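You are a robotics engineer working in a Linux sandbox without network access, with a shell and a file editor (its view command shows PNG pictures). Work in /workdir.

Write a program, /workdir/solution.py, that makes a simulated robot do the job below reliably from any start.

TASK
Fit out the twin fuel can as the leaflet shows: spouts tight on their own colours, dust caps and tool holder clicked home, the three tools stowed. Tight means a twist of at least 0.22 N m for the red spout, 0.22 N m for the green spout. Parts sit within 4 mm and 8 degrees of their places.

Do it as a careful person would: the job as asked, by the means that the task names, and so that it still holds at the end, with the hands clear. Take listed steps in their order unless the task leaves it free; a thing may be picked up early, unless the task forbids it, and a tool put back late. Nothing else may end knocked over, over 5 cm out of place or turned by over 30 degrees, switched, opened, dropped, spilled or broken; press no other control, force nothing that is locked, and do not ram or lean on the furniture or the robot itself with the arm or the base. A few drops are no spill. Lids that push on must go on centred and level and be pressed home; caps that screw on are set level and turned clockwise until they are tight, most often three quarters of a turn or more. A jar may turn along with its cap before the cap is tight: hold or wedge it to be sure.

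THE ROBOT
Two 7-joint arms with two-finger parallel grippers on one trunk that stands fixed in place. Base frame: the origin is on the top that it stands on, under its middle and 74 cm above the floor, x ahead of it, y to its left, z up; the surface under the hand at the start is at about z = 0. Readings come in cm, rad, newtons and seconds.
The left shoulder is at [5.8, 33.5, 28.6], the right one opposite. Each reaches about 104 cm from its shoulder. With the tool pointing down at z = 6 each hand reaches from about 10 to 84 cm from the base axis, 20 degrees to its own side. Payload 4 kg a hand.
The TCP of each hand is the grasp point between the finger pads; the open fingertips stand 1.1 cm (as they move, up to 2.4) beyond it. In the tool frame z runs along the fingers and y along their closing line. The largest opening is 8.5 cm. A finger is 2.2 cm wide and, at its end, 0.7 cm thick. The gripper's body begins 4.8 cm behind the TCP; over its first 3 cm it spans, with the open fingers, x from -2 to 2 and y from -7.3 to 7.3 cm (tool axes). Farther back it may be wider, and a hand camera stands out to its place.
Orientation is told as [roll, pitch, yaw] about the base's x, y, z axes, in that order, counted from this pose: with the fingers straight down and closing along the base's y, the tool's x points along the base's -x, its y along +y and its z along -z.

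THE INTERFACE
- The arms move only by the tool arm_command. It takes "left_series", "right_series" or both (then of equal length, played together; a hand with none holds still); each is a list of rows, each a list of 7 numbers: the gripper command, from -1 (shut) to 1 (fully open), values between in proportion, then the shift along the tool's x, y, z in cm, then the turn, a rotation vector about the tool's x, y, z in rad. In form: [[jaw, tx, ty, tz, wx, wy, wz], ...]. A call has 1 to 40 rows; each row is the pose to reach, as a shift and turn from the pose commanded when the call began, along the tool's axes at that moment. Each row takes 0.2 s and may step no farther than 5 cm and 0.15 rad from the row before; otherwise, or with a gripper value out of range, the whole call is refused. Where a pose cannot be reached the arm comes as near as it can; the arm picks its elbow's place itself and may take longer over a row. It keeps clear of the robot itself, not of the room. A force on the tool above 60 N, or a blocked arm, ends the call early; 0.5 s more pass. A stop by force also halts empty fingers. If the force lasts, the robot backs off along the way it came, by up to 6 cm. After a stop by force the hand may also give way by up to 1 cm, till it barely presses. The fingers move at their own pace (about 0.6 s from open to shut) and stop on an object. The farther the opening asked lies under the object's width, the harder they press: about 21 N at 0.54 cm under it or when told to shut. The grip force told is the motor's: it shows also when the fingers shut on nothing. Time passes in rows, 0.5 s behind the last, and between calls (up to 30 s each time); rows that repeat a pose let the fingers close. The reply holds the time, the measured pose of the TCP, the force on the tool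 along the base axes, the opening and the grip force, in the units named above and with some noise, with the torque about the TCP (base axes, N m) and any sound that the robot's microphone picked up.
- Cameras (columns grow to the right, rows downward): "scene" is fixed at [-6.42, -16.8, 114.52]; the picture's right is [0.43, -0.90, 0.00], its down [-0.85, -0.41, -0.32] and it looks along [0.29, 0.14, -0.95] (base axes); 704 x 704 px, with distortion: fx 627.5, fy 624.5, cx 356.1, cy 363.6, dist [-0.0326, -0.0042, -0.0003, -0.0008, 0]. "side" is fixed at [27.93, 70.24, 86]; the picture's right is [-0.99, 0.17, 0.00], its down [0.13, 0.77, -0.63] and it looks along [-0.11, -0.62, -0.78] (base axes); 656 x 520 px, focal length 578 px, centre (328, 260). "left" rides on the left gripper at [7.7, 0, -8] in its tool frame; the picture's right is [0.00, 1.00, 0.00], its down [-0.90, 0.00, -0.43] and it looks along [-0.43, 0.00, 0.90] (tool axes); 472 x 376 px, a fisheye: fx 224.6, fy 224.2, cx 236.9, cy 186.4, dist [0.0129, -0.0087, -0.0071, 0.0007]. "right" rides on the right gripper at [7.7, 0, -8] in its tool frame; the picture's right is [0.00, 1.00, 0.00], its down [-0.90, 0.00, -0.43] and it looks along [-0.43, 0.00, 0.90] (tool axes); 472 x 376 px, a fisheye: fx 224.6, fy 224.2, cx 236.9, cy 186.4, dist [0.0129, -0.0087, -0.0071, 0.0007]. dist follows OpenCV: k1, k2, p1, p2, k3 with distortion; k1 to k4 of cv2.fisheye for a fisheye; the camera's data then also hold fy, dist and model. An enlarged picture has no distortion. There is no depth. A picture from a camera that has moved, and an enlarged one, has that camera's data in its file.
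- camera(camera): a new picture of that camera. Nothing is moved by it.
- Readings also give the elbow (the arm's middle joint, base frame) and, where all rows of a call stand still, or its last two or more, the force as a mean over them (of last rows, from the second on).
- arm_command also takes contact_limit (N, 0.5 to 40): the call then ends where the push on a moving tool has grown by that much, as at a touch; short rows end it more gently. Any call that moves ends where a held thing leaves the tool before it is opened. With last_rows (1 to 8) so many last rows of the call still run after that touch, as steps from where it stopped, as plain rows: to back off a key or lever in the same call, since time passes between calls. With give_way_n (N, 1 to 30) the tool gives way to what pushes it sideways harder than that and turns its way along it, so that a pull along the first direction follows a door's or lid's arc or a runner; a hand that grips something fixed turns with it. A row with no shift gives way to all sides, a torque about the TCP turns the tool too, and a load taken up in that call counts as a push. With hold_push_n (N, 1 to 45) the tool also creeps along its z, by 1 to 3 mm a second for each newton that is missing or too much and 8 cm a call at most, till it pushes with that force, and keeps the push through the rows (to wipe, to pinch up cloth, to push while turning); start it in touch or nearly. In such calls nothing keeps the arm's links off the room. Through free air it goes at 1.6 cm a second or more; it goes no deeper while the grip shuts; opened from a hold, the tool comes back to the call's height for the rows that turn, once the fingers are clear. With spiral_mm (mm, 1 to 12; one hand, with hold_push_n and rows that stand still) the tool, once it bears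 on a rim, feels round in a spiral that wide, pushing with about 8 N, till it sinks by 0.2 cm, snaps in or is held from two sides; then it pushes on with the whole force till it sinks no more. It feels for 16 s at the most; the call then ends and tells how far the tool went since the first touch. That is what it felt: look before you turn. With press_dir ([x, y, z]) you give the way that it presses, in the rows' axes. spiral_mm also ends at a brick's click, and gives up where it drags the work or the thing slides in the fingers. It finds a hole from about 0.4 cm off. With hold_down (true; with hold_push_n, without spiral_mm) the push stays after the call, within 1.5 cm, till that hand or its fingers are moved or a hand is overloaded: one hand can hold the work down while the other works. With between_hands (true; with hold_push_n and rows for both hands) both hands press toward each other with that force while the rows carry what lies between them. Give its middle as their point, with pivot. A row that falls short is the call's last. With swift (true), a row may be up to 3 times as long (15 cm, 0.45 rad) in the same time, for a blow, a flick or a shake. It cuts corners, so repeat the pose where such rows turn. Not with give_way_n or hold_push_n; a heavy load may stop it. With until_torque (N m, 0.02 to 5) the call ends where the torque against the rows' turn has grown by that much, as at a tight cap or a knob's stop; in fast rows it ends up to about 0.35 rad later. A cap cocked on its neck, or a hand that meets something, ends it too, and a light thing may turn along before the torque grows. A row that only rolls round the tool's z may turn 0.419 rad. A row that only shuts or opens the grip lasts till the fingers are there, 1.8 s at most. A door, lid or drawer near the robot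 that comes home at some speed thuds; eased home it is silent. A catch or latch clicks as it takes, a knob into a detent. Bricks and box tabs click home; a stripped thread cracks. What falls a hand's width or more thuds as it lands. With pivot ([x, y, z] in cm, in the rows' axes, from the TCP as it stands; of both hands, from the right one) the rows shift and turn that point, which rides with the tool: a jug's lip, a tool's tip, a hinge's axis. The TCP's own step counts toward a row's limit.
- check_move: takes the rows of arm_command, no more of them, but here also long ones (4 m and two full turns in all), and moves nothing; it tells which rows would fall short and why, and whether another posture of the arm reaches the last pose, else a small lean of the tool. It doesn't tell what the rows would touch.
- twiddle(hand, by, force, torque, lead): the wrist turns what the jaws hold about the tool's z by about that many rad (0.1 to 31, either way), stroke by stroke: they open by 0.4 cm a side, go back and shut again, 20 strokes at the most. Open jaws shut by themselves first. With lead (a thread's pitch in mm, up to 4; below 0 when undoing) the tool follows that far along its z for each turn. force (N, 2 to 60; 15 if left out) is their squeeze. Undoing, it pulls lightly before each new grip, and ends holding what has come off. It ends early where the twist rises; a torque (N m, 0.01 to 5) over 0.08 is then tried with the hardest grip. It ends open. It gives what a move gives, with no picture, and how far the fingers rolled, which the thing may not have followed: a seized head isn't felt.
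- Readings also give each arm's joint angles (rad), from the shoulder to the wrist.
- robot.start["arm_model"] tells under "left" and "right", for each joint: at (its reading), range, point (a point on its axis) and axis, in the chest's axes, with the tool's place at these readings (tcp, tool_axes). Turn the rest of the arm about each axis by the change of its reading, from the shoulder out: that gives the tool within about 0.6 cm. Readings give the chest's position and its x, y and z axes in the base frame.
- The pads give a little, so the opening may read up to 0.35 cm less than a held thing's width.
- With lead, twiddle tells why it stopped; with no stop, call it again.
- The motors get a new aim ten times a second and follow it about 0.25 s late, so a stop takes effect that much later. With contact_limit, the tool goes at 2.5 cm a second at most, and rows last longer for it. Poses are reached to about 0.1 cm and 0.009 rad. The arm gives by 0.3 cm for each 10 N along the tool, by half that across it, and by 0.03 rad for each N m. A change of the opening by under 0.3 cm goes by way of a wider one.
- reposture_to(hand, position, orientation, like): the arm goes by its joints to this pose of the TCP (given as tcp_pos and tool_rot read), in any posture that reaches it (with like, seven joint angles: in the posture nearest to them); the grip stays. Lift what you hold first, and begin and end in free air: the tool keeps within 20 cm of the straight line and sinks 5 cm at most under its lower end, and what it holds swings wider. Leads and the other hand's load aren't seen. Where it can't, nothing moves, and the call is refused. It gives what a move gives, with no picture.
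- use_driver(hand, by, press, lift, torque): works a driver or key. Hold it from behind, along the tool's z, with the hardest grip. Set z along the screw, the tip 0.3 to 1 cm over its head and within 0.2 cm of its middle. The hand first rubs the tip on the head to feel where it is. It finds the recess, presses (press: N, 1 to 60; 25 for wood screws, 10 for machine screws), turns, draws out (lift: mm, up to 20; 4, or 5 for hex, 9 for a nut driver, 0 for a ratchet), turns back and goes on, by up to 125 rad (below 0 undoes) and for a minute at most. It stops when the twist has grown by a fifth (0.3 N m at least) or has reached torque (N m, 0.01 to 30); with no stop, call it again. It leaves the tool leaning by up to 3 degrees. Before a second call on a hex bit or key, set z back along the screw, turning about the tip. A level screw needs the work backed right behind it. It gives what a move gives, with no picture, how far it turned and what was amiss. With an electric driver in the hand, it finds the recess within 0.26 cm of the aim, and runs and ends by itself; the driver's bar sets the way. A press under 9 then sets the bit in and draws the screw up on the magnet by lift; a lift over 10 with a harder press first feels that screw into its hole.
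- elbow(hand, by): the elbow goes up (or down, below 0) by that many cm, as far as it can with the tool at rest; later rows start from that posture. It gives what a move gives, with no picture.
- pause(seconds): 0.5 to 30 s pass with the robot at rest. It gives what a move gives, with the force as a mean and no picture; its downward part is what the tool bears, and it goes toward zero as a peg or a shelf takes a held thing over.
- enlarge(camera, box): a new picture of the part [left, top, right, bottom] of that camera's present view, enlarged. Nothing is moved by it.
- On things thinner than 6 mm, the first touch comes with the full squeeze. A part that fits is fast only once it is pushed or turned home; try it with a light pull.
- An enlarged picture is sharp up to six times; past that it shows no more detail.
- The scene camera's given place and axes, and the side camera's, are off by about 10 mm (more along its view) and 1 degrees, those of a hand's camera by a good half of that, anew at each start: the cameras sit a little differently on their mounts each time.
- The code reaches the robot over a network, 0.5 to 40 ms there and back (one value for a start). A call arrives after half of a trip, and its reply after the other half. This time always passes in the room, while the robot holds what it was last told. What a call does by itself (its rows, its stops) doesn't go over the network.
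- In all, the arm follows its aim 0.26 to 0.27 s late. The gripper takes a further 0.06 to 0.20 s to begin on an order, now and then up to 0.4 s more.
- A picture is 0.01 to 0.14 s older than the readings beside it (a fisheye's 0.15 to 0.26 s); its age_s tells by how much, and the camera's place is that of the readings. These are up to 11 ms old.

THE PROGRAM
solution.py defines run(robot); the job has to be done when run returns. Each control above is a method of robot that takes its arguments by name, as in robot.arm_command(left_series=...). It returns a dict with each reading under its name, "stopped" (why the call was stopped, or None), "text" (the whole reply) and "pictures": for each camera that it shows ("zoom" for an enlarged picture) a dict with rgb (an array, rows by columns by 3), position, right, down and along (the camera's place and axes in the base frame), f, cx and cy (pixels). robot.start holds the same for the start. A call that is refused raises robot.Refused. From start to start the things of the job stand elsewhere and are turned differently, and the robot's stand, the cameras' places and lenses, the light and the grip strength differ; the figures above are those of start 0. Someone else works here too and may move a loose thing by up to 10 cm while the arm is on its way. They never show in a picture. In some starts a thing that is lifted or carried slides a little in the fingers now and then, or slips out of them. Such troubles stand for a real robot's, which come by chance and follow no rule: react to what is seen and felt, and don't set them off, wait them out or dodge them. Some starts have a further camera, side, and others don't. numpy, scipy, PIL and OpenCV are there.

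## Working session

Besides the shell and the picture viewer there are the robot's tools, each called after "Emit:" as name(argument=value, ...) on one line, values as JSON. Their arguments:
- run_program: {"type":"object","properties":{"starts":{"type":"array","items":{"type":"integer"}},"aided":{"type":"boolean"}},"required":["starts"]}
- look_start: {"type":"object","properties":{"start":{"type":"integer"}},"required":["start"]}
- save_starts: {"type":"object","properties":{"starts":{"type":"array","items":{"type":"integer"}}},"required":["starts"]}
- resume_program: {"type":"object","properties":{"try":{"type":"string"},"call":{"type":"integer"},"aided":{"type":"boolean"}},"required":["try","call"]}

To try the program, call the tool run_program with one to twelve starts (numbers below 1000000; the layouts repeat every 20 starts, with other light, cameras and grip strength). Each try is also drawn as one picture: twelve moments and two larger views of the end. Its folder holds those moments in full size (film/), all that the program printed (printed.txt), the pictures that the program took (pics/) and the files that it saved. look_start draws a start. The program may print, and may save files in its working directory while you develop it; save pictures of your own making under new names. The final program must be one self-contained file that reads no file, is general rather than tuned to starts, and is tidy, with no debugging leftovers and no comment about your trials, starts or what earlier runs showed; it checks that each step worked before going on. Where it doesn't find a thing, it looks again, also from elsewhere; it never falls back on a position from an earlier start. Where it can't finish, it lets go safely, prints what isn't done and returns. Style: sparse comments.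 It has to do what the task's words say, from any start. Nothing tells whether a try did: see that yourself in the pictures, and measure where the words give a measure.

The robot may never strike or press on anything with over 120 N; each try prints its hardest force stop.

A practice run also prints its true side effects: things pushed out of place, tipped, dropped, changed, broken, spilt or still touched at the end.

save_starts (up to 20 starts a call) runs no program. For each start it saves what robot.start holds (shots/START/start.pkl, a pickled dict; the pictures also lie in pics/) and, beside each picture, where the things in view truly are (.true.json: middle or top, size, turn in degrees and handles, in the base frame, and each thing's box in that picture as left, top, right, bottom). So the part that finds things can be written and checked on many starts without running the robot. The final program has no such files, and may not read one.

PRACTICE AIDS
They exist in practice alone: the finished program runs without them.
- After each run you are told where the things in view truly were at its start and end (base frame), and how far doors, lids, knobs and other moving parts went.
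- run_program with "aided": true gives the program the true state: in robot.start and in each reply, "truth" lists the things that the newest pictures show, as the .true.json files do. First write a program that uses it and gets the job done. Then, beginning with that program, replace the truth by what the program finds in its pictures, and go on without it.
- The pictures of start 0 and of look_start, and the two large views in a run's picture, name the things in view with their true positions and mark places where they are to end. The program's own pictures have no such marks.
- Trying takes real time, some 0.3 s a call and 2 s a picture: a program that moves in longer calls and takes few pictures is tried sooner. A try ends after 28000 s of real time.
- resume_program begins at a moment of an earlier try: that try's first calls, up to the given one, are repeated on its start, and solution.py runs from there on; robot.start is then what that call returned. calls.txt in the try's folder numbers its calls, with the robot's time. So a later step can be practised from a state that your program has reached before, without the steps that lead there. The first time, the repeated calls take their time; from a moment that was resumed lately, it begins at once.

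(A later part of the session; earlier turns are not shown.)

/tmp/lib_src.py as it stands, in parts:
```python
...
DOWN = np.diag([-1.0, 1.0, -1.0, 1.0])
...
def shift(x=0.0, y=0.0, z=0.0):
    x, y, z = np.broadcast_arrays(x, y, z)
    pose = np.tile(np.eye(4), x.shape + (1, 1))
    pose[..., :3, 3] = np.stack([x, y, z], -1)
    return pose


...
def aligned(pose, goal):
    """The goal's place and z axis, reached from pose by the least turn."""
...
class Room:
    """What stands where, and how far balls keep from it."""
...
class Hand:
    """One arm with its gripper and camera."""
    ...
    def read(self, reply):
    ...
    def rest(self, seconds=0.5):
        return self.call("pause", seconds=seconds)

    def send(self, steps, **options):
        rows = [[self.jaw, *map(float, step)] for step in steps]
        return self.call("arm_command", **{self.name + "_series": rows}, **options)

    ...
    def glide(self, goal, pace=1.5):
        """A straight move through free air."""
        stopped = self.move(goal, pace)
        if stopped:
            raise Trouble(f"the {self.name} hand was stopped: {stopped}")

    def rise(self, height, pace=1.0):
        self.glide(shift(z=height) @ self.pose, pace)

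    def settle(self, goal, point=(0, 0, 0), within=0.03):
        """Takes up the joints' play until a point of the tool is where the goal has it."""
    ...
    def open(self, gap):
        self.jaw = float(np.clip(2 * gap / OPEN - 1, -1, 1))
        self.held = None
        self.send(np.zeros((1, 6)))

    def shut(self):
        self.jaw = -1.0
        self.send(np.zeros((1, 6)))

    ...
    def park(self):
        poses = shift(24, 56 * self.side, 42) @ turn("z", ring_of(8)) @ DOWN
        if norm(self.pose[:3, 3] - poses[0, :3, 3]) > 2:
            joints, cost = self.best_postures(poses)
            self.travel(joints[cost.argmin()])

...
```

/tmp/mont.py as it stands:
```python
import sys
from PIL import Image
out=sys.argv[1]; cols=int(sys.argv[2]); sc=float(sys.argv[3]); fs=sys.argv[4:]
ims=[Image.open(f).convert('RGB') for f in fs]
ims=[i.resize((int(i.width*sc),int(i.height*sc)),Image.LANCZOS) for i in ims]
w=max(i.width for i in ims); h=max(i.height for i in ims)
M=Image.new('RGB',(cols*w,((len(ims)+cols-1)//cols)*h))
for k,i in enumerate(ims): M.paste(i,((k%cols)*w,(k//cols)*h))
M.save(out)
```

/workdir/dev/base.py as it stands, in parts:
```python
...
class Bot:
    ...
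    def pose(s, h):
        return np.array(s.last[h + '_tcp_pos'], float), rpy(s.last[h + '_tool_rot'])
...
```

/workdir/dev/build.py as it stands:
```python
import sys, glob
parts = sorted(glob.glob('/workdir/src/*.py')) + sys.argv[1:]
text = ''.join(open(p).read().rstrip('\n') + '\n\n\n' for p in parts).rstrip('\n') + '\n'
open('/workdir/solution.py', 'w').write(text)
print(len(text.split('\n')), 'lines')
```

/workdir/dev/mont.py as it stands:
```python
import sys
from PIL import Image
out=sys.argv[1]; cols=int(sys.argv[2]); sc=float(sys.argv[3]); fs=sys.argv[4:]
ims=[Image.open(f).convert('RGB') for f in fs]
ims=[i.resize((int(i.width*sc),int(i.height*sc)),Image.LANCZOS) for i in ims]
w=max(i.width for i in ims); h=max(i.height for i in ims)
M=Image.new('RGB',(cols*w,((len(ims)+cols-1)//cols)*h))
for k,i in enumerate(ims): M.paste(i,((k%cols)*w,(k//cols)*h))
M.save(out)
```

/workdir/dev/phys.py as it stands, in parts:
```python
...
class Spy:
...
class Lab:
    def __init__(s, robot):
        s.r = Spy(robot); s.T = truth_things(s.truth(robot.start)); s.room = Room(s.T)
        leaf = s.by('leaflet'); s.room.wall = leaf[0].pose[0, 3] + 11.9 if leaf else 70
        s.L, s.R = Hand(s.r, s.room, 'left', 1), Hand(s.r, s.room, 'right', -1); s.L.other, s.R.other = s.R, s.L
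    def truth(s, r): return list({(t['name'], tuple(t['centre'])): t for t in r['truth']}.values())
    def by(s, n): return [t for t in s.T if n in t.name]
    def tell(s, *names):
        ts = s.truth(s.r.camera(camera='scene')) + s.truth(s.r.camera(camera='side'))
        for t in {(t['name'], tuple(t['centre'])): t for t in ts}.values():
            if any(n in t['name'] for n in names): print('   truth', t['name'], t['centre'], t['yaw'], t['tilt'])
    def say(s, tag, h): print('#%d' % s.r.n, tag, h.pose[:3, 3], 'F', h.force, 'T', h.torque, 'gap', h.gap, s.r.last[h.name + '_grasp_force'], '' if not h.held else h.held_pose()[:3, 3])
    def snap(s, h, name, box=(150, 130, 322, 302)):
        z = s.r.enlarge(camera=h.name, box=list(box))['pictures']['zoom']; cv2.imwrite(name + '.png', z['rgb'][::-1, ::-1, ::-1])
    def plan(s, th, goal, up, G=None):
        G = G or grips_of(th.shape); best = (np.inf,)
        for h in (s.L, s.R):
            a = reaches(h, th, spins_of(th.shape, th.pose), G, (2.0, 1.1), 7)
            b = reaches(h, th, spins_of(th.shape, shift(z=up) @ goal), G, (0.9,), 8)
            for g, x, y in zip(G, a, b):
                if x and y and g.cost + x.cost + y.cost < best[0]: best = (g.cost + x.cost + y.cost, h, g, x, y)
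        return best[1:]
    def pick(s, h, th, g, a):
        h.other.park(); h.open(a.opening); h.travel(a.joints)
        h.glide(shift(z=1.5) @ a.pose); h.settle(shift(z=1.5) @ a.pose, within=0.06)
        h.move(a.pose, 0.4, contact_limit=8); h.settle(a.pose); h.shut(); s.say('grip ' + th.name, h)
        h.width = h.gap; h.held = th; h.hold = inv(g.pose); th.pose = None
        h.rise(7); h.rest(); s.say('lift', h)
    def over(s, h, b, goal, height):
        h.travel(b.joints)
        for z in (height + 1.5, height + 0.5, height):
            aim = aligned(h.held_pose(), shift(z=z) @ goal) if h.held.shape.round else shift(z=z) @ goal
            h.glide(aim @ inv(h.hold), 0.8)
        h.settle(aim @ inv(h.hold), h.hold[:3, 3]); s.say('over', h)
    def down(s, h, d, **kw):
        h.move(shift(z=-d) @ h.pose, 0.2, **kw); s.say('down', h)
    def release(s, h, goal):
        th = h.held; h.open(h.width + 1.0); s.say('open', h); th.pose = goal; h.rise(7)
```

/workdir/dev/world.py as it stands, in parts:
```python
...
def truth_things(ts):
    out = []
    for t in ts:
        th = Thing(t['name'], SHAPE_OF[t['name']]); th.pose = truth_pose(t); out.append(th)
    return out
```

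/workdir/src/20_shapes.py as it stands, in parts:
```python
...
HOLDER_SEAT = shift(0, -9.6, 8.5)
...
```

Emit:
run_program(starts=[1], aided=true)

```text
start 1: the program ran to its end; ended at 120 s after 93 calls; force stops 0; side effects: can spout red is still touched; picture: runs/010_start1/film.png
truly, at the start (base frame, cm): twin fuel can middle [32.9, 1.1, 10.8], turned 30.0 degrees; sealing ring middle [27.7, 31.7, 1.5], turned -90.0 degrees; neck strainer middle [45.3, 19.9, 2.2], turned 120.0 degrees; sealing ring middle [27.7, 23.3, 1.5], turned -90.0 degrees; neck strainer middle [16.8, 34.3, 1.8], turned -44.0 degrees; pocket wedge middle [29.7, -36.1, 2.0], turned -90.0 degrees; timber crayon middle [29.4, -29.7, 2.0], turned -90.0 degrees; black plug spanner middle [32.5, -22.4, 1.5], turned -90.0 degrees; red spout middle [58.5, 7.7, 5.0], turned -163.0 degrees; red dust cap middle [47.5, 35.2, 1.5], turned 123.0 degrees; green spout middle [55.4, 37.3, 5.0], turned 6.0 degrees; green dust cap middle [62.0, 22.5, 1.1], turned -113.0 degrees; tool holder middle [46.6, -30.9, 5.3], turned -90.0 degrees; blue fittings tray middle [36.6, 27.5, 0.6], turned -90.0 degrees; beige tool tray middle [36.6, -29.5, 0.8], turned -90.0 degrees; fuel can leaflet middle [63.1, -38.0, 13.3], turned -90.0 degrees
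truly, at the end (base frame, cm): twin fuel can middle [32.8, 1.2, 10.8], turned 29.0 degrees; sealing ring middle [24.4, -2.4, 17.1], turned -1.0 degrees; neck strainer middle [24.4, -2.4, 18.2], turned 152.0 degrees; sealing ring middle [27.7, 23.3, 1.5], turned -90.0 degrees; neck strainer middle [16.8, 34.3, 1.8], turned -44.0 degrees; pocket wedge middle [29.7, -36.1, 2.0], turned -90.0 degrees; timber crayon middle [29.4, -29.7, 2.0], turned -90.0 degrees; black plug spanner middle [32.5, -22.4, 1.5], turned -90.0 degrees; red spout middle [24.3, -2.5, 23.3], turned -133.0 degrees; red dust cap middle [47.5, 35.2, 1.5], turned 123.0 degrees; green spout middle [55.4, 37.3, 5.0], turned 6.0 degrees; green dust cap middle [62.0, 22.5, 1.1], turned -113.0 degrees; tool holder middle [46.6, -30.9, 5.3], turned -90.0 degrees; beige tool tray middle [36.6, -29.5, 0.8], turned -90.0 degrees; blue fittings tray middle [36.6, 27.5, 0.6], turned -90.0 degrees
sealing ring right 0.0
#12 grip sealing ring [27.66 31.72  3.12] F [0.1  0.01 0.2 ] T [-0.05  0.01  0.  ] gap 5.2 40.1 
#14 lift [27.72 31.74 10.12] F [ 0.02 -0.06 -0.12] T [ 0.   -0.01  0.  ] gap 5.2 40.0 [27.718 31.743  8.247]
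#23 over [24.41 -2.64 21.33] F [ 0.8 -0.1  0.9] T [ 0.01 -0.03  0.04] gap 5.2 39.8 [24.413 -2.638 19.457]
   #25 arm_command ["stopped in row 15 (right hand): the force on the tool changed by as much as was asked; the commanded pose now lies on the row's line, as far along as the tool got"]
#25 down [24.46 -2.59 18.88] F [-0.4  0.2  0.1] T [ 0.02  0.03 -0.02] gap 5.2 40.1 [24.463 -2.588 17.007]
#27 open [24.45 -2.6  18.87] F [-0.36 -0.02  0.09] T [0.01 0.01 0.02] gap 6.18 0.0 
   truth twin fuel can [32.9, 1.1, 10.8] 30.0 0
   truth sealing ring [24.5, -2.5, 17.1] 0.0 0
   truth sealing ring [27.7, 23.3, 1.5] -90.0 0
neck strainer right 0.0
#43 grip neck strainer [45.27 19.92  5.32] F [-0.09 -0.19 -0.04] T [ 0.    0.   -0.01] gap 3.75 40.1 
#45 lift [45.41 19.97 12.45] F [ 0.01 -0.06  0.08] T [-0.01  0.01  0.  ] gap 3.75 40.1 [45.4   19.995  7.495]
#55 over [24.49 -2.64 24.38] F [-0.9  0.6  0.4] T [-0.01  0.03  0.01] gap 3.75 39.8 [24.504 -2.644 19.425]
   #57 arm_command ["stopped in row 17 (right hand): the force on the tool changed by as much as was asked; the commanded pose now lies on the row's line, as far along as the tool got"]
#57 down [24.41 -2.58 21.45] F [0.9 0.9 0.5] T [-0.01  0.01  0.01] gap 3.75 40.2 [24.424 -2.584 16.495]
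#59 open [24.41 -2.58 21.44] F [ 0.07 -0.1   0.05] T [-0.03  0.03 -0.03] gap 4.8 0.1 
   truth twin fuel can [32.9, 1.1, 10.8] 30.0 0
   truth neck strainer [24.4, -2.6, 18.2] 152.0 0
   truth neck strainer [16.8, 34.3, 1.8] -44.0 0
red spout right 0.0
#75 grip red spout [58.53  7.66  7.23] F [-0.14 -0.02  0.77] T [-0.02 -0.01 -0.04] gap 2.41 38.5 
#77 lift [58.44  7.79 14.16] F [ 0.11  0.21 -0.28] T [-0.02 -0.02 -0.02] gap 2.41 39.0 [58.404  7.769  7.012]
#88 over [24.44 -2.6  27.5 ] F [-0.4  0.  -0.4] T [ 0.    0.   -0.02] gap 2.41 38.9 [24.43  -2.54  20.352]
   #90 arm_command ["stopped in row 13 (right hand): the force on the tool changed by as much as was asked; the commanded pose now lies on the row's line, as far along as the tool got"]
#90 down [24.32 -2.51 25.52] F [-0.2 -0.2  0.3] T [-0.06  0.    0.  ] gap 2.41 39.3 [24.332 -2.503 18.372]
   truth twin fuel can [32.8, 1.2, 10.8] 29.0 0
   truth red spout [24.3, -2.5, 23.3] -133.0 0
[ 0.185  0.351 -1.101  1.82   0.339  1.178  2.272]
```

```bash
cd /workdir/runs/010_start1; python3 ../../dev/mont.py /tmp/v.png 4 0.62 "sealing ring1.png" "sealing ring3.png" "neck strainer1.png" "neck strainer3.png" spout0.png spout1.png spout2.png
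```

```text
(no output)
```

View /tmp/v.png

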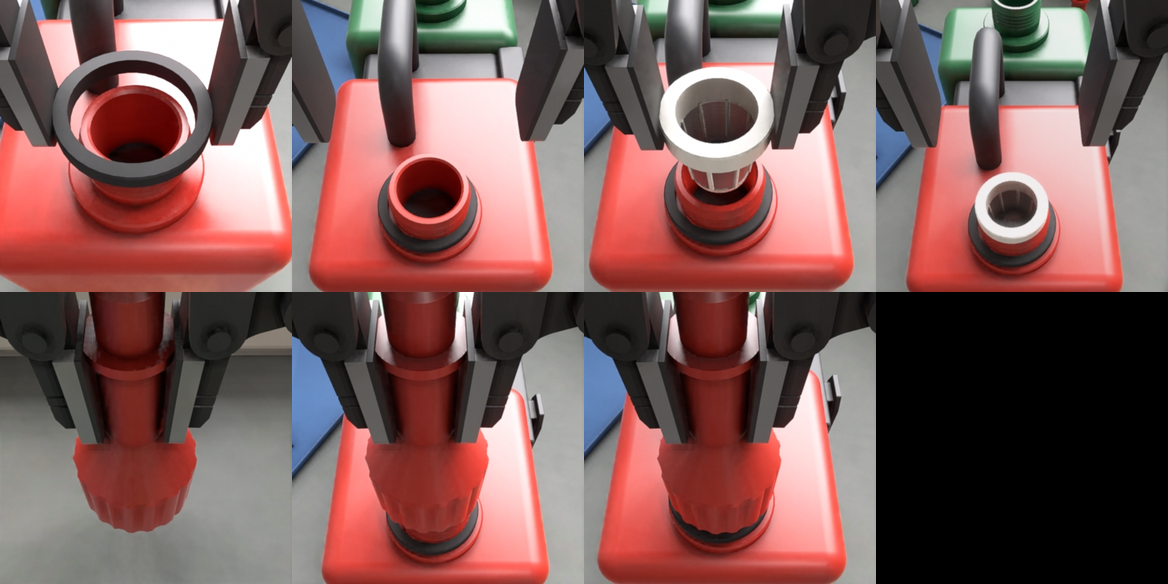

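```bash
cd /workdir; cat > dev/e2.py <<'EOF'
def run(robot):
    r = Spy(robot); room = Room([])
    L, h = Hand(r, room, 'left', 1), Hand(r, room, 'right', -1); L.other, h.other = h, L
    b = Lab.__new__(Lab); b.r = r; h.jaw = -1.0
    h.send(np.zeros((4, 6)), hold_push_n=10); b.say('push', h)
    for k in range(13):
        rep = h.send([[0, 0, 0, 0, 0, 0.1 * i] for i in (1, 2, 3, 4, 4, 4, 4)], hold_push_n=10, until_torque=0.3)
        b.say('turn %.2f' % h.joints[6], h)
        if k % 3 == 2: b.tell('red spout', 'twin')
        if rep['stopped']: break
    b.tell('red spout', 'twin'); b.snap(h, 's')
EOF
python3 dev/build.py dev/world.py dev/phys.py dev/e2.py
```

```text
873 lines
```

Emit:
resume_program(try="010_start1", call=90, aided=true)

```text
start 1: the program ran to its end; ended at 147 s after 25 calls; force stops 0; side effects: can spout red is still touched; picture: runs/011_start1/film.png
truly, at the start (base frame, cm): twin fuel can middle [32.9, 1.1, 10.8], turned 30.0 degrees; sealing ring middle [27.7, 31.7, 1.5], turned -90.0 degrees; neck strainer middle [45.3, 19.9, 2.2], turned 120.0 degrees; sealing ring middle [27.7, 23.3, 1.5], turned -90.0 degrees; neck strainer middle [16.8, 34.3, 1.8], turned -44.0 degrees; pocket wedge middle [29.7, -36.1, 2.0], turned -90.0 degrees; timber crayon middle [29.4, -29.7, 2.0], turned -90.0 degrees; black plug spanner middle [32.5, -22.4, 1.5], turned -90.0 degrees; red spout middle [58.5, 7.7, 5.0], turned -163.0 degrees; red dust cap middle [47.5, 35.2, 1.5], turned 123.0 degrees; green spout middle [55.4, 37.3, 5.0], turned 6.0 degrees; green dust cap middle [62.0, 22.5, 1.1], turned -113.0 degrees; tool holder middle [46.6, -30.9, 5.3], turned -90.0 degrees; blue fittings tray middle [36.6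, 27.5, 0.6], turned -90.0 degrees; beige tool tray middle [36.6, -29.5, 0.8], turned -90.0 degrees; fuel can leaflet middle [63.1, -38.0, 13.3], turned -90.0 degrees
truly, at the end (base frame, cm): twin fuel can middle [32.8, 1.2, 10.8], turned 30.0 degrees; sealing ring middle [24.4, -2.6, 17.1], turned -1.0 degrees; neck strainer middle [24.4, -2.6, 18.2], turned 151.0 degrees; sealing ring middle [27.7, 23.3, 1.5], turned -90.0 degrees; neck strainer middle [16.8, 34.3, 1.8], turned -44.0 degrees; pocket wedge middle [29.7, -36.1, 2.0], turned -90.0 degrees; timber crayon middle [29.4, -29.7, 2.0], turned -90.0 degrees; black plug spanner middle [32.5, -22.4, 1.5], turned -90.0 degrees; red spout middle [24.4, -2.6, 23.1], turned -71.0 degrees; red dust cap middle [47.5, 35.2, 1.5], turned 123.0 degrees; green spout middle [55.4, 37.3, 5.0], turned 6.0 degrees; green dust cap middle [62.0, 22.5, 1.1], turned -113.0 degrees; tool holder middle [46.6, -30.9, 5.3], turned -90.0 degrees; beige tool tray middle [36.6, -29.5, 0.8], turned -90.0 degrees; blue fittings tray middle [36.6, 27.5, 0.6], turned -90.0 degrees
#1 push [24.32 -2.59 25.4 ] F [-0.73 -1.37  8.37] T [-0.23 -0.03  0.01] gap 2.43 38.5 
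#2 turn 1.94 [24.32 -2.58 25.38] F [-2.07 -0.16  9.35] T [-0.32 -0.09  0.06] gap 2.43 39.0 
#3 turn 1.58 [24.32 -2.56 25.36] F [-2.23  0.82  9.21] T [-0.3  -0.11  0.02] gap 2.43 38.7 
#4 turn 1.23 [24.35 -2.53 25.34] F [-2.52  0.45  9.68] T [-0.3  -0.1   0.02] gap 2.43 38.9 
   truth twin fuel can [32.8, 1.2, 10.8] 30.0 0
   truth red spout [24.4, -2.6, 23.2] 158.0 0
#7 turn 0.86 [24.36 -2.51 25.32] F [-1.89 -0.87  9.8 ] T [-0.11  0.1   0.05] gap 2.43 39.0 
#8 turn 0.49 [24.39 -2.5  25.3 ] F [-1.77 -0.08 10.34] T [-0.16  0.09 -0.03] gap 2.43 38.6 
#9 turn 0.11 [24.39 -2.52 25.29] F [-0.3   0.68  9.01] T [-0.14  0.12  0.03] gap 2.43 38.8 
   truth twin fuel can [32.8, 1.2, 10.8] 30.0 0
   truth red spout [24.4, -2.6, 23.2] 89.0 0
#12 turn -0.28 [24.41 -2.53 25.27] F [ 0.66 -0.36  9.22] T [-0.14  0.12  0.03] gap 2.43 38.9 
#13 turn -0.66 [24.42 -2.55 25.25] F [ 1.24 -0.34  9.24] T [-0.13  0.09  0.03] gap 2.43 38.3 
#14 turn -1.04 [24.44 -2.56 25.2 ] F [0.04 0.25 9.68] T [-0.19  0.05  0.02] gap 2.43 39.2 
   truth twin fuel can [32.8, 1.2, 10.8] 30.0 0
   truth red spout [24.4, -2.6, 23.1] 20.0 0
#17 turn -1.43 [24.44 -2.59 25.19] F [0.71 0.48 9.07] T [-0.36 -0.06  0.02] gap 2.43 38.9 
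#18 turn -1.81 [24.43 -2.61 25.17] F [-1.27 -0.69  9.13] T [-0.29 -0.05  0.03] gap 2.43 38.7 
#19 turn -2.19 [24.4  -2.61 25.16] F [-0.88 -1.6   9.76] T [-0.13  0.06  0.04] gap 2.43 38.9 
   truth twin fuel can [32.8, 1.2, 10.8] 30.0 0
   truth red spout [24.4, -2.6, 23.1] -48.0 0
#22 turn -2.59 [24.37 -2.61 25.14] F [-1.3  -1.81  9.11] T [-0.14  0.08  0.05] gap 2.43 38.8 
   truth twin fuel can [32.8, 1.2, 10.8] 30.0 0
   truth red spout [24.4, -2.6, 23.1] -71.0 0
```

```bash
cd /workdir; tail -5 runs/011_start1/calls.txt; cat > dev/e2.py <<'EOF'
def run(robot):
    r = Spy(robot); room = Room([])
    L, h = Hand(r, room, 'left', 1), Hand(r, room, 'right', -1); L.other, h.other = h, L
    b = Lab.__new__(Lab); b.r = r; h.jaw = -1.0
    h.send(np.zeros((4, 6)), hold_push_n=2); b.say('ease', h)
    h.open(3.6); b.say('open', h)
    h.send([[0, 0, 0, 0, 0, -0.4 * i] for i in range(1, 13)]); b.say('back', h)
    h.shut(); b.say('shut', h)
    h.send(np.zeros((4, 6)), hold_push_n=10); b.say('push', h)
    for k in range(12):
        rep = h.send([[0, 0, 0, 0, 0, 0.1 * i] for i in (1, 2, 3, 4, 4, 4, 4)], hold_push_n=10, until_torque=0.3)
        b.say('turn %.2f' % h.joints[6], h)
        if k % 3 == 2: b.tell('red spout', 'twin')
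        if rep['stopped']: break
    b.tell('red spout', 'twin'); b.snap(h, 's')
    for k in range(8):
        rep = h.send([[0, 0, 0, 0, 0, 0.03 * i] for i in (1, 2, 2, 2, 2)], hold_push_n=15)
        b.say('turn %.2f' % h.joints[6], h)
        if h.torque[2] > 0.6: break
    b.tell('red spout', 'twin')
EOF
python3 dev/build.py dev/world.py dev/phys.py dev/e2.py
```

```text
111 145.3 s camera
112 147.3 s arm_command
113 147.3 s camera
114 147.4 s camera
115 147.5 s enlarge
882 lines
```

Emit:
resume_program(try="011_start1", call=112, aided=true)

```text
start 1: the program ran to its end; ended at 194 s after 38 calls; force stops 0; side effects: can spout red is still touched; picture: runs/012_start1/film.png
truly, at the start (base frame, cm): twin fuel can middle [32.9, 1.1, 10.8], turned 30.0 degrees; sealing ring middle [27.7, 31.7, 1.5], turned -90.0 degrees; neck strainer middle [45.3, 19.9, 2.2], turned 120.0 degrees; sealing ring middle [27.7, 23.3, 1.5], turned -90.0 degrees; neck strainer middle [16.8, 34.3, 1.8], turned -44.0 degrees; pocket wedge middle [29.7, -36.1, 2.0], turned -90.0 degrees; timber crayon middle [29.4, -29.7, 2.0], turned -90.0 degrees; black plug spanner middle [32.5, -22.4, 1.5], turned -90.0 degrees; red spout middle [58.5, 7.7, 5.0], turned -163.0 degrees; red dust cap middle [47.5, 35.2, 1.5], turned 123.0 degrees; green spout middle [55.4, 37.3, 5.0], turned 6.0 degrees; green dust cap middle [62.0, 22.5, 1.1], turned -113.0 degrees; tool holder middle [46.6, -30.9, 5.3], turned -90.0 degrees; blue fittings tray middle [36.6, 27.5, 0.6], turned -90.0 degrees; beige tool tray middle [36.6, -29.5, 0.8], turned -90.0 degrees; fuel can leaflet middle [63.1, -38.0, 13.3], turned -90.0 degrees
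truly, at the end (base frame, cm): twin fuel can middle [32.8, 1.2, 10.8], turned 30.0 degrees; sealing ring middle [24.4, -2.6, 17.1], turned 0.0 degrees; sealing ring middle [27.7, 23.3, 1.5], turned -90.0 degrees; neck strainer middle [16.8, 34.3, 1.8], turned -44.0 degrees; pocket wedge middle [29.7, -36.1, 2.0], turned -90.0 degrees; timber crayon middle [29.4, -29.7, 2.0], turned -90.0 degrees; black plug spanner middle [32.5, -22.4, 1.5], turned -90.0 degrees; red spout middle [24.4, -2.6, 22.8], turned -13.0 degrees; red dust cap middle [47.5, 35.2, 1.5], turned 123.0 degrees; green spout middle [55.4, 37.3, 5.0], turned 6.0 degrees; green dust cap middle [62.0, 22.5, 1.1], turned -113.0 degrees; tool holder middle [46.6, -30.9, 5.3], turned -90.0 degrees; beige tool tray middle [36.6, -29.5, 0.8], turned -90.0 degrees; blue fittings tray middle [36.6, 27.5, 0.6], turned -90.0 degrees
5.03] F [-1.22 -0.35  9.18] T [-0.06  0.01  0.02] gap 2.41 38.9 
#6 turn 0.98 [24.39 -2.58 25.01] F [-1.44 -0.38  9.32] T [-0.09  0.06  0.04] gap 2.41 38.8 
#7 turn 0.68 [24.39 -2.59 24.99] F [-1.52 -0.04 10.24] T [-0.08  0.04  0.06] gap 2.41 38.5 
#8 turn 0.39 [24.39 -2.6  24.97] F [-1.55 -0.62  9.9 ] T [-0.1   0.03 -0.01] gap 2.41 38.9 
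   truth twin fuel can [32.8, 1.2, 10.8] 30.0 0
   truth red spout [24.4, -2.6, 23.0] -140.0 0
#11 turn 0.10 [24.38 -2.6  24.95] F [-1.01 -1.43 10.21] T [-0.05  0.05 -0.02] gap 2.41 38.7 
#12 turn -0.20 [24.39 -2.61 24.93] F [-1.85  0.07  9.51] T [-0.27 -0.12  0.05] gap 2.41 38.6 
#13 turn -0.52 [24.4  -2.58 24.92] F [-2.39 -0.39 10.03] T [-0.06  0.06 -0.02] gap 2.41 38.9 
   truth twin fuel can [32.8, 1.2, 10.8] 30.0 0
   truth red spout [24.4, -2.6, 22.9] 151.0 0
#16 turn -0.85 [24.4  -2.59 24.9 ] F [-2.49  1.09  9.49] T [-0.26 -0.08 -0.08] gap 2.42 38.9 
#17 turn -1.20 [24.4  -2.58 24.88] F [-1.03 -1.61  9.65] T [-0.07  0.13  0.02] gap 2.42 38.7 
#18 turn -1.56 [24.42 -2.61 24.87] F [-1.48  0.19  9.49] T [-0.27 -0.11 -0.05] gap 2.42 38.8 
   truth twin fuel can [32.8, 1.2, 10.8] 30.0 0
   truth red spout [24.4, -2.6, 22.9] 83.0 0
#21 turn -1.93 [24.41 -2.6  24.85] F [-1.08 -1.24  9.72] T [-0.08  0.08  0.04] gap 2.42 39.4 
#22 turn -2.30 [24.41 -2.6  24.83] F [-1.34 -0.55  9.53] T [-0.04  0.07  0.03] gap 2.42 38.5 
#23 turn -2.68 [24.41 -2.61 24.8 ] F [-1.42 -1.13  9.75] T [-0.09  0.1  -0.03] gap 2.42 38.8 
   truth twin fuel can [32.8, 1.2, 10.8] 30.0 0
   truth red spout [24.4, -2.6, 22.8] 14.0 0
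   truth twin fuel can [32.8, 1.2, 10.8] 30.0 0
   truth red spout [24.4, -2.6, 22.8] 14.0 0
#29 turn -2.74 [24.41 -2.6  24.8 ] F [-3.01 -1.19 15.06] T [-0.11  0.11  0.01] gap 2.42 38.3 
#30 turn -2.79 [24.41 -2.59 24.8 ] F [-2.27 -2.19 15.07] T [-0.13  0.1  -0.01] gap 2.45 38.7 
#31 turn -2.85 [24.42 -2.6  24.79] F [-2.37 -1.33 15.13] T [-0.12  0.13 -0.02] gap 2.45 38.8 
#32 turn -2.90 [24.42 -2.59 24.79] F [-3.36 -0.58 15.04] T [-0.15  0.11  0.04] gap 2.45 38.4 
#33 turn -2.96 [24.42 -2.59 24.79] F [-2.94 -0.69 15.03] T [-0.16  0.09  0.03] gap 2.45 38.3 
#34 turn -3.02 [24.42 -2.59 24.78] F [-2.28 -1.01 14.6 ] T [-0.13  0.13  0.  ] gap 2.43 38.2 
#35 turn -3.07 [24.43 -2.59 24.78] F [-3.17 -0.63 15.28] T [-0.16  0.1  -0.01] gap 2.43 38.3 
#36 turn -3.08 [24.43 -2.58 24.78] F [-3.34 -1.34 14.77] T [-0.15  0.12  0.01] gap 2.43 39.3 
   truth twin fuel can [32.8, 1.2, 10.8] 30.0 0
   truth red spout [24.4, -2.6, 22.8] -13.0 0
```

```bash
cd /workdir; tail -4 runs/012_start1/calls.txt; cat > dev/e2.py <<'EOF'
def run(robot):
    r = Spy(robot); room = Room([])
    L, h = Hand(r, room, 'left', 1), Hand(r, room, 'right', -1); L.other, h.other = h, L
    b = Lab.__new__(Lab); b.r = r; h.jaw = -1.0
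    for stroke in range(4):
        h.send(np.zeros((4, 6)), hold_push_n=2)
        h.open(3.6)
        h.send([[0, 0, 0, 0, 0, -0.4 * i] for i in range(1, 13)]); b.say('back', h)
        h.shut()
        h.send(np.zeros((4, 6)), hold_push_n=10); b.say('push', h)
        for k in range(4):
            rep = h.send([[0, 0, 0, 0, 0, 0.1 * min(i, 12)] for i in range(1, 16)], hold_push_n=10, until_torque=0.2)
            b.say('turn %.2f' % h.joints[6], h)
            if rep['stopped']: break
        b.tell('red spout', 'twin')
        if rep['stopped']: break
    for k in range(10):
        rep = h.send([[0, 0, 0, 0, 0, 0.04 * i] for i in (1, 2, 2, 2, 2, 2)], hold_push_n=15)
        b.say('turn %.2f' % h.joints[6], h)
        if abs(h.torque[2]) > 0.55: break
    b.tell('red spout', 'twin'); b.snap(h, 's')
EOF
python3 dev/build.py dev/world.py dev/phys.py dev/e2.py
```

```text
147 192.1 s arm_command
148 193.7 s arm_command
149 193.7 s camera
150 193.8 s camera
883 lines
```

Emit:
resume_program(try="012_start1", call=148, aided=true)

```text
start 1: the program ran to its end; ended at 257 s after 35 calls; force stops 0; side effects: can spout red is still touched; picture: runs/013_start1/film.png
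truly, at the start (base frame, cm): twin fuel can middle [32.9, 1.1, 10.8], turned 30.0 degrees; sealing ring middle [27.7, 31.7, 1.5], turned -90.0 degrees; neck strainer middle [45.3, 19.9, 2.2], turned 120.0 degrees; sealing ring middle [27.7, 23.3, 1.5], turned -90.0 degrees; neck strainer middle [16.8, 34.3, 1.8], turned -44.0 degrees; pocket wedge middle [29.7, -36.1, 2.0], turned -90.0 degrees; timber crayon middle [29.4, -29.7, 2.0], turned -90.0 degrees; black plug spanner middle [32.5, -22.4, 1.5], turned -90.0 degrees; red spout middle [58.5, 7.7, 5.0], turned -163.0 degrees; red dust cap middle [47.5, 35.2, 1.5], turned 123.0 degrees; green spout middle [55.4, 37.3, 5.0], turned 6.0 degrees; green dust cap middle [62.0, 22.5, 1.1], turned -113.0 degrees; tool holder middle [46.6, -30.9, 5.3], turned -90.0 degrees; blue fittings tray middle [36.6, 27.5, 0.6], turned -90.0 degrees; beige tool tray middle [36.6, -29.5, 0.8], turned -90.0 degrees; fuel can leaflet middle [63.1, -38.0, 13.3], turned -90.0 degrees
truly, at the end (base frame, cm): twin fuel can middle [33.7, -3.2, 10.8], turned 0.0 degrees; sealing ring middle [24.5, -2.3, 17.1], turned -31.0 degrees; sealing ring middle [27.7, 23.3, 1.5], turned -90.0 degrees; neck strainer middle [16.8, 34.3, 1.8], turned -44.0 degrees; pocket wedge middle [29.7, -36.1, 2.0], turned -90.0 degrees; timber crayon middle [29.4, -29.7, 2.0], turned -90.0 degrees; black plug spanner middle [32.5, -22.4, 1.5], turned -90.0 degrees; red spout middle [24.5, -2.3, 22.4], turned -172.0 degrees; red dust cap middle [47.5, 35.2, 1.5], turned 123.0 degrees; green spout middle [55.4, 37.3, 5.0], turned 6.0 degrees; green dust cap middle [62.0, 22.5, 1.1], turned -113.0 degrees; tool holder middle [46.6, -30.9, 5.3], turned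 -90.0 degrees; beige tool tray middle [36.6, -29.5, 0.8], turned -90.0 degrees; blue fittings tray middle [36.6, 27.5, 0.6], turned -90.0 degrees
#3 back [24.47 -2.58 24.7 ] F [-0.7 -0.5  0. ] T [ 0.04 -0.02  0.02] gap 3.65 0.2 
#5 push [24.39 -2.56 24.68] F [-0.35 -2.16  8.98] T [-0.1   0.09 -0.01] gap 2.46 38.7 
#6 turn -0.06 [24.4  -2.53 24.63] F [-1.07 -3.17  9.97] T [-0.06  0.07  0.03] gap 2.46 38.6 
#7 turn -0.98 [24.46 -2.56 24.56] F [-1.36 -1.48  9.87] T [-0.27 -0.12  0.06] gap 2.46 38.7 
#8 turn -2.03 [24.41 -2.57 24.49] F [-2.15 -1.36  9.42] T [-0.25 -0.11  0.  ] gap 2.46 39.1 
#9 turn -3.08 [24.38 -2.36 24.45] F [-2.13  0.58  9.67] T [-0.16  0.1   0.04] gap 2.46 38.5 
   truth twin fuel can [32.9, 1.2, 10.8] 28.0 0
   truth red spout [24.4, -2.4, 22.6] 72.0 0
#14 back [24.43 -2.58 24.3 ] F [ 0.   0.  -0.5] T [-0.05  0.    0.01] gap 3.69 0.0 
#16 push [24.41 -2.58 24.4 ] F [ 0.25 -1.48  9.73] T [-0.12  0.06  0.03] gap 2.46 38.8 
#17 turn -0.19 [24.42 -2.57 24.33] F [-0.55 -2.82  9.93] T [ 0.1  -0.13  0.05] gap 2.46 38.6 
#18 turn -1.07 [24.41 -2.57 24.25] F [-0.93 -1.93  9.72] T [-0.26 -0.06  0.07] gap 2.46 38.3 
#19 turn -2.07 [24.41 -2.57 24.2 ] F [-1.56 -1.32 10.33] T [-0.29 -0.06  0.03] gap 2.46 39.2 
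   #20 arm_command ['stopped in row 3 (right hand): the torque grew by the amount asked; the commanded pose is now the measured one']
#20 turn -2.15 [24.44 -2.61 24.2 ] F [-0.2 -1.7  0.6] T [ 0.06 -0.01 -0.13] gap 2.46 38.7 
   truth twin fuel can [32.9, 1.2, 10.8] 30.0 0
   truth red spout [24.4, -2.6, 22.4] -138.0 0
#23 turn -2.22 [24.4  -2.54 24.22] F [-1.7  -3.63 15.02] T [-0.15  0.05  0.31] gap 2.46 39.0 
#24 turn -2.30 [24.38 -2.42 24.18] F [-0.52 -1.85 14.31] T [-0.1   0.05  0.22] gap 2.24 39.7 
#25 turn -2.37 [24.39 -2.38 24.18] F [-1.1   0.19 14.68] T [-0.6   0.41  0.14] gap 2.22 39.5 
#26 turn -2.44 [24.41 -2.37 24.18] F [-0.23 -0.84 14.47] T [ 0.11 -0.31  0.22] gap 2.22 39.9 
#27 turn -2.51 [24.45 -2.37 24.18] F [ 1.12 -0.38 14.77] T [-0.66  0.42  0.36] gap 2.22 39.5 
#28 turn -2.58 [24.44 -2.35 24.18] F [ 0.22  0.26 15.57] T [ 0.17 -0.22  0.5 ] gap 2.22 39.7 
#29 turn -2.65 [24.48 -2.38 24.18] F [ 1.08 -0.7  15.36] T [-0.51  0.6   0.43] gap 2.22 39.9 
#30 turn -2.73 [24.4  -2.32 24.18] F [-1.09 -1.04 15.16] T [-0.49  0.51  0.46] gap 2.22 39.6 
#31 turn -2.80 [24.42 -2.33 24.18] F [ 0.65  0.16 15.12] T [-0.33  0.71  0.22] gap 2.22 39.9 
#32 turn -2.87 [24.44 -2.33 24.18] F [-0.24  0.56 14.85] T [-0.26  0.13  0.22] gap 2.22 39.8 
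   truth twin fuel can [33.7, -3.2, 10.8] 0.0 0
   truth red spout [24.5, -2.3, 22.4] -172.0 0
```

```bash
cd /workdir; cat > dev/e2.py <<'EOF'
def run(robot):
    r = Spy(robot); room = Room([])
    L, h = Hand(r, room, 'left', 1), Hand(r, room, 'right', -1); L.other, h.other = h, L
    b = Lab.__new__(Lab); b.r = r; h.jaw = -1.0
    h.open(3.6)
    h.send([[0, 0, 0, 0, 0, -0.4 * i] for i in range(1, 6)])
    goal = aligned(h.pose, shift(24.42, -2.58, 17.4 + 5.3 + 2.4) @ DOWN); h.glide(goal); h.settle(goal); h.shut(); b.say('shut', h)
    def yaw(): return np.arctan2(h.pose[1, 0], h.pose[0, 0])
    def mean():
        T = []
        for _ in range(4): h.rest(); T.append(h.torque)
        return np.mean(T, 0)
    for push in (10, 20, 30):
        h.send(np.zeros((8, 6)), hold_push_n=push); b.say('push', h)
        for k in range(5):
            rep = h.send([[0, 0, 0, 0, 0, 0.015 * i] for i in (1, 2, 2, 2)], hold_push_n=push)
            t = h.torque[2]; print('push', push, 'yaw %.3f' % yaw(), t, mean(), h.force, h.gap, h.pose[2, 3])
        b.tell('red spout', 'twin')
EOF
python3 dev/build.py dev/world.py dev/phys.py dev/e2.py
```

```text
880 lines
```

Emit:
resume_program(try="013_start1", call=168, aided=true)

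```text
start 1: the program ran to its end; ended at 338 s after 93 calls; force stops 0; side effects: can spout red is still touched; picture: runs/014_start1/film.png
truly, at the start (base frame, cm): twin fuel can middle [32.9, 1.1, 10.8], turned 30.0 degrees; sealing ring middle [27.7, 31.7, 1.5], turned -90.0 degrees; neck strainer middle [45.3, 19.9, 2.2], turned 120.0 degrees; sealing ring middle [27.7, 23.3, 1.5], turned -90.0 degrees; neck strainer middle [16.8, 34.3, 1.8], turned -44.0 degrees; pocket wedge middle [29.7, -36.1, 2.0], turned -90.0 degrees; timber crayon middle [29.4, -29.7, 2.0], turned -90.0 degrees; black plug spanner middle [32.5, -22.4, 1.5], turned -90.0 degrees; red spout middle [58.5, 7.7, 5.0], turned -163.0 degrees; red dust cap middle [47.5, 35.2, 1.5], turned 123.0 degrees; green spout middle [55.4, 37.3, 5.0], turned 6.0 degrees; green dust cap middle [62.0, 22.5, 1.1], turned -113.0 degrees; tool holder middle [46.6, -30.9, 5.3], turned -90.0 degrees; blue fittings tray middle [36.6, 27.5, 0.6], turned -90.0 degrees; beige tool tray middle [36.6, -29.5, 0.8], turned -90.0 degrees; fuel can leaflet middle [63.1, -38.0, 13.3], turned -90.0 degrees
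truly, at the end (base frame, cm): twin fuel can middle [32.9, 1.4, 10.8], turned 30.0 degrees; sealing ring middle [24.5, -2.4, 17.1], turned -3.0 degrees; sealing ring middle [27.7, 23.3, 1.5], turned -90.0 degrees; neck strainer middle [16.8, 34.3, 1.8], turned -44.0 degrees; pocket wedge middle [29.7, -36.1, 2.0], turned -90.0 degrees; timber crayon middle [29.4, -29.7, 2.0], turned -90.0 degrees; black plug spanner middle [32.5, -22.4, 1.5], turned -90.0 degrees; red spout middle [24.5, -2.4, 22.4], turned -144.0 degrees; red dust cap middle [47.5, 35.2, 1.5], turned 123.0 degrees; green spout middle [55.4, 37.3, 5.0], turned 6.0 degrees; green dust cap middle [62.0, 22.5, 1.1], turned -113.0 degrees; tool holder middle [46.6, -30.9, 5.3], turned -90.0 degrees; beige tool tray middle [36.6, -29.5, 0.8], turned -90.0 degrees; blue fittings tray middle [36.6, 27.5, 0.6], turned -90.0 degrees
#9 shut [24.46 -2.65 25.13] F [-0.71 -0.48  0.06] T [0.04 0.02 0.01] gap 2.4 39.8 
#10 push [24.46 -2.65 25.13] F [-2.11 -4.61  9.91] T [0.03 0.06 0.  ] gap 2.4 39.8 
push 10 yaw 1.088 0.14 [ 0.01  -0.03   0.117] [-0.18 -2.07  9.29] 2.4 25.11
push 10 yaw 1.058 0.23 [0.01  0.025 0.128] [-0.16 -3.03  9.56] 2.4 25.1
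push 10 yaw 1.030 0.24 [-0.055 -0.105  0.143] [-0.2  -2.29  9.61] 2.35 25.09
push 10 yaw 1.004 0.3 [-0.045  0.     0.183] [0.7  1.06 8.81] 2.35 25.11
push 10 yaw 0.974 0.4 [-0.092 -0.022  0.215] [-1.3  -0.7   8.86] 2.35 25.1
   truth twin fuel can [32.9, 1.4, 10.8] 30.0 0
   truth red spout [24.5, -2.5, 22.4] -140.0 0
#38 push [24.48 -2.48 25.09] F [ 0.53 -1.96 19.06] T [-0.17  0.03  0.11] gap 2.35 39.2 
push 20 yaw 0.948 0.46 [-0.045 -0.043  0.272] [ 0.22 -2.83 21.22] 2.35 25.08
push 20 yaw 0.918 0.46 [ 0.008 -0.008  0.28 ] [ 0.26 -3.05 21.19] 2.35 25.07
push 20 yaw 0.889 0.53 [-0.028 -0.035  0.358] [ 0.41 -1.9  18.38] 2.35 25.05
push 20 yaw 0.861 0.52 [-0.038 -0.033  0.368] [ 0.67 -2.51 21.06] 2.41 25.04
push 20 yaw 0.833 0.53 [-0.04  -0.02   0.383] [ 0.27 -2.19 18.83] 2.41 25.02
   truth twin fuel can [32.9, 1.4, 10.8] 30.0 0
   truth red spout [24.5, -2.4, 22.4] -143.0 0
#66 push [24.49 -2.41 25.  ] F [ 0.21 -4.92 29.3 ] T [ 0.01 -0.02  0.37] gap 2.46 39.1 
push 30 yaw 0.794 0.38 [-0.04  -0.062  0.27 ] [-0.36 -5.09 28.68] 2.53 24.89
push 30 yaw 0.768 0.38 [-0.03  -0.04   0.278] [-1.12 -3.39 30.31] 2.53 24.84
push 30 yaw 0.739 0.33 [-0.02  -0.028  0.245] [-0.88 -3.29 29.93] 2.53 24.8
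push 30 yaw 0.707 0.35 [-0.057  0.04   0.253] [ 0.61 -2.32 30.75] 2.53 24.75
push 30 yaw 0.674 0.32 [-0.02  -0.03   0.277] [ 0.52 -2.31 28.16] 2.53 24.7
   truth twin fuel can [32.9, 1.4, 10.8] 30.0 0
   truth red spout [24.5, -2.4, 22.4] -144.0 0
```

```bash
cd /workdir; python3 - <<'EOF'
s=open('dev/phys.py').read()
s=s.replace("s.r = Spy(robot); s.T = truth_things(s.truth(robot.start))","s.r = Spy(robot); s.T = truth_things(s.truth({'truth': s.r.camera(camera='scene')['truth'] + s.r.camera(camera='side')['truth']}))")
open('dev/phys.py','w').write(s)
EOF
cat > dev/e3.py <<'EOF'
def run(robot):
    b = Lab(robot); h = b.R; h.open(3.6); h.rise(8); h.park()
    b = Lab(robot); b.L.read(h.robot.last); b.R.read(h.robot.last)
    C = b.by('twin')[0].pose; sp = b.by('red spout')[0].pose
    th = b.by('red dust')[0]; goal = sp @ shift(z=8.45)
    h, g, a, c = b.plan(th, goal, 0.3); print(th.name, h.name, g.lean)
    b.pick(h, th, g, a); b.over(h, c, goal, 1.9); b.snap(h, 'cap1')
    b.down(h, 2.2, contact_limit=4); b.snap(h, 'cap2')
    for f in (5, 10, 15, 20, 25, 30):
        h.send(np.zeros((5, 6)), hold_push_n=f); b.say('push %d' % f, h)
    b.snap(h, 'cap3'); b.release(h, goal); b.snap(h, 'cap4'); b.tell('red dust', 'twin')
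    th = b.by('holder')[0]; goal = C @ HOLDER_SEAT
    h, g, a, c = b.plan(th, goal, 0.3); print(th.name, h.name, g.lean)
    b.pick(h, th, g, a); b.over(h, c, goal, 7.0); b.snap(h, 'hold1', (86, 60, 386, 360))
    b.down(h, 7.3, contact_limit=4); b.snap(h, 'hold2', (86, 60, 386, 360)); b.tell('holder', 'twin')
EOF
python3 dev/build.py dev/world.py dev/phys.py dev/e3.py; grep -n "" runs/014_start1/calls.txt | sed -n '228,236p'
```

```text
877 lines
228:228 305.2 s pause
229:229 306.2 s pause
230:230 307.2 s pause
231:231 308.3 s pause
232:232 308.3 s camera
233:233 308.4 s camera
234:234 310.6 s arm_command
235:235 311.9 s arm_command
236:236 313.0 s pause
```

Emit:
resume_program(try="014_start1", call=231, aided=true)

```text
start 1: the program ran to its end; ended at 420 s after 82 calls; force stops 0; side effects: can holder is still touched; picture: runs/015_start1/film.png
truly, at the start (base frame, cm): twin fuel can middle [32.9, 1.1, 10.8], turned 30.0 degrees; sealing ring middle [27.7, 31.7, 1.5], turned -90.0 degrees; neck strainer middle [45.3, 19.9, 2.2], turned 120.0 degrees; sealing ring middle [27.7, 23.3, 1.5], turned -90.0 degrees; neck strainer middle [16.8, 34.3, 1.8], turned -44.0 degrees; pocket wedge middle [29.7, -36.1, 2.0], turned -90.0 degrees; timber crayon middle [29.4, -29.7, 2.0], turned -90.0 degrees; black plug spanner middle [32.5, -22.4, 1.5], turned -90.0 degrees; red spout middle [58.5, 7.7, 5.0], turned -163.0 degrees; red dust cap middle [47.5, 35.2, 1.5], turned 123.0 degrees; green spout middle [55.4, 37.3, 5.0], turned 6.0 degrees; green dust cap middle [62.0, 22.5, 1.1], turned -113.0 degrees; tool holder middle [46.6, -30.9, 5.3], turned -90.0 degrees; blue fittings tray middle [36.6, 27.5, 0.6], turned -90.0 degrees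; beige tool tray middle [36.6, -29.5, 0.8], turned -90.0 degrees; fuel can leaflet middle [63.1, -38.0, 13.3], turned -90.0 degrees
truly, at the end (base frame, cm): twin fuel can middle [32.9, 1.4, 10.8], turned 30.0 degrees; sealing ring middle [24.5, -2.5, 17.1], turned -2.0 degrees; sealing ring middle [27.7, 23.3, 1.5], turned -90.0 degrees; neck strainer middle [16.8, 34.3, 1.8], turned -44.0 degrees; pocket wedge middle [29.7, -36.1, 2.0], turned -90.0 degrees; timber crayon middle [29.3, -29.7, 2.0], turned -90.0 degrees; black plug spanner middle [32.5, -22.4, 1.5], turned -90.0 degrees; red spout middle [24.5, -2.5, 22.4], turned -143.0 degrees; red dust cap middle [47.9, 25.7, 1.5], turned 122.0 degrees; green spout middle [55.4, 37.3, 5.0], turned 6.0 degrees; green dust cap middle [62.0, 22.5, 1.1], turned -113.0 degrees; tool holder middle [37.0, -5.6, 20.1], turned 30.0 degrees; beige tool tray middle [36.6, -29.5, 0.8], turned -90.0 degrees; blue fittings tray middle [36.6, 27.5, 0.6], turned -90.0 degrees; fuel can leaflet middle [63.1, -38.0, 13.3], turned -90.0 degrees
red dust cap left 0.0
#17 grip red dust cap [47.4  35.11  2.81] F [-0.82  1.76  6.15] T [-0.01  0.01 -0.01] gap 0.01 29.9 
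#19 lift [47.44 35.07  9.75] F [-0.11 -0.01  0.09] T [0.02 0.03 0.  ] gap 0.01 30.7 [47.452 35.047  6.952]
#28 over [24.42 -2.49 30.6 ] F [ 0.2 -0.4  1. ] T [-0.01  0.    0.02] gap 0.01 30.3 [24.411 -2.494 27.802]
   #30 arm_command ["stopped in row 6 (left hand): the force on the tool changed by as much as was asked; the commanded pose now lies on the row's line, as far along as the tool got"]
#30 down [24.41 -2.46 29.79] F [0.3 0.  0.4] T [0.   0.01 0.01] gap 0.01 30.3 [24.399 -2.463 26.992]
#32 push 5 [24.41 -2.47 29.78] F [-0.14  1.2   4.74] T [0.04 0.02 0.03] gap 0.01 29.9 [24.407 -2.475 26.982]
#33 push 10 [24.4  -2.47 29.78] F [-0.53  2.39  9.49] T [ 0.11  0.   -0.03] gap 0.01 30.0 [24.397 -2.475 26.982]
#34 push 15 [24.4  -2.48 29.78] F [-0.91  3.37 14.69] T [0.11 0.01 0.01] gap 0.01 30.1 [24.402 -2.488 26.982]
#35 push 20 [24.4  -2.48 29.78] F [-1.69  4.14 19.23] T [0.09 0.03 0.04] gap 0.01 29.6 [24.405 -2.493 26.982]
#36 push 25 [24.41 -2.49 29.77] F [-2.93  4.78 24.49] T [0.14 0.05 0.07] gap 0.01 29.1 [24.418 -2.504 26.972]
#37 push 30 [24.4  -2.51 29.77] F [-2.37  5.56 29.5 ] T [0.2  0.03 0.05] gap 0.01 29.8 [24.414 -2.525 26.972]
#39 open [24.41 -2.51 29.81] F [0.37 0.04 0.99] T [ 0.    0.02 -0.01] gap 1.0 0.2 
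   truth twin fuel can [32.9, 1.4, 10.8] 30.0 0
   truth red dust cap [47.9, 25.7, 1.5] 122.0 0
tool holder right 0.0
#60 grip tool holder [ 46.15 -30.86  10.69] F [0.11 0.03 0.12] T [ 0.   -0.01  0.  ] gap 3.21 39.7 
#62 lift [ 46.07 -30.83  17.61] F [-0.07  0.08 -0.87] T [ 0.    0.01 -0.03] gap 3.21 39.9 [ 46.111 -30.861   7.362]
#71 over [37.22 -6.05 25.71] F [ 0.5 -0.4 -0.2] T [ 0.05  0.02 -0.02] gap 3.21 39.3 [37.238 -6.04  15.462]
   #73 arm_command ["stopped in row 3 (right hand): the force on the tool changed by as much as was asked; the commanded pose now lies on the row's line, as far along as the tool got"]
#73 down [37.2  -6.04 25.46] F [-0.8 -0.9 -0.1] T [-0.01  0.01  0.  ] gap 3.21 39.9 [37.218 -6.03  15.212]
   truth twin fuel can [32.9, 1.4, 10.8] 30.0 0
   truth tool holder [37.0, -5.6, 20.1] 30.0 0
```

```bash
cd /workdir/runs/015_start1; python3 ../../dev/mont.py /tmp/v.png 2 0.8 hold1.png hold2.png; cd ../..; tail -6 runs/015_start1/calls.txt; cat > dev/e2.py <<'EOF'
def run(robot):
    r = Spy(robot); room = Room([])
    L, h = Hand(r, room, 'left', 1), Hand(r, room, 'right', -1); L.other, h.other = h, L
    b = Lab.__new__(Lab); b.r = r; h.jaw = -1.0
    h.send(np.zeros((3, 6)), hold_push_n=6, spiral_mm=3); b.say('spiral', h); b.tell('holder', 'twin')
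    for k in range(3):
        b.down(h, 7.0, contact_limit=5)
        if h.pose[2, 3] < 19.5: break
    b.tell('holder', 'twin')
    for f in (5, 10, 15, 20, 25, 30):
        h.send(np.zeros((5, 6)), hold_push_n=f); b.say('push %d' % f, h)
    b.tell('holder', 'twin')
EOF
python3 dev/build.py dev/world.py dev/phys.py dev/e2.py
```

```text
308 418.2 s arm_command
309 418.2 s enlarge
310 419.5 s arm_command
311 419.5 s enlarge
312 419.6 s camera
313 419.7 s camera
874 lines
```

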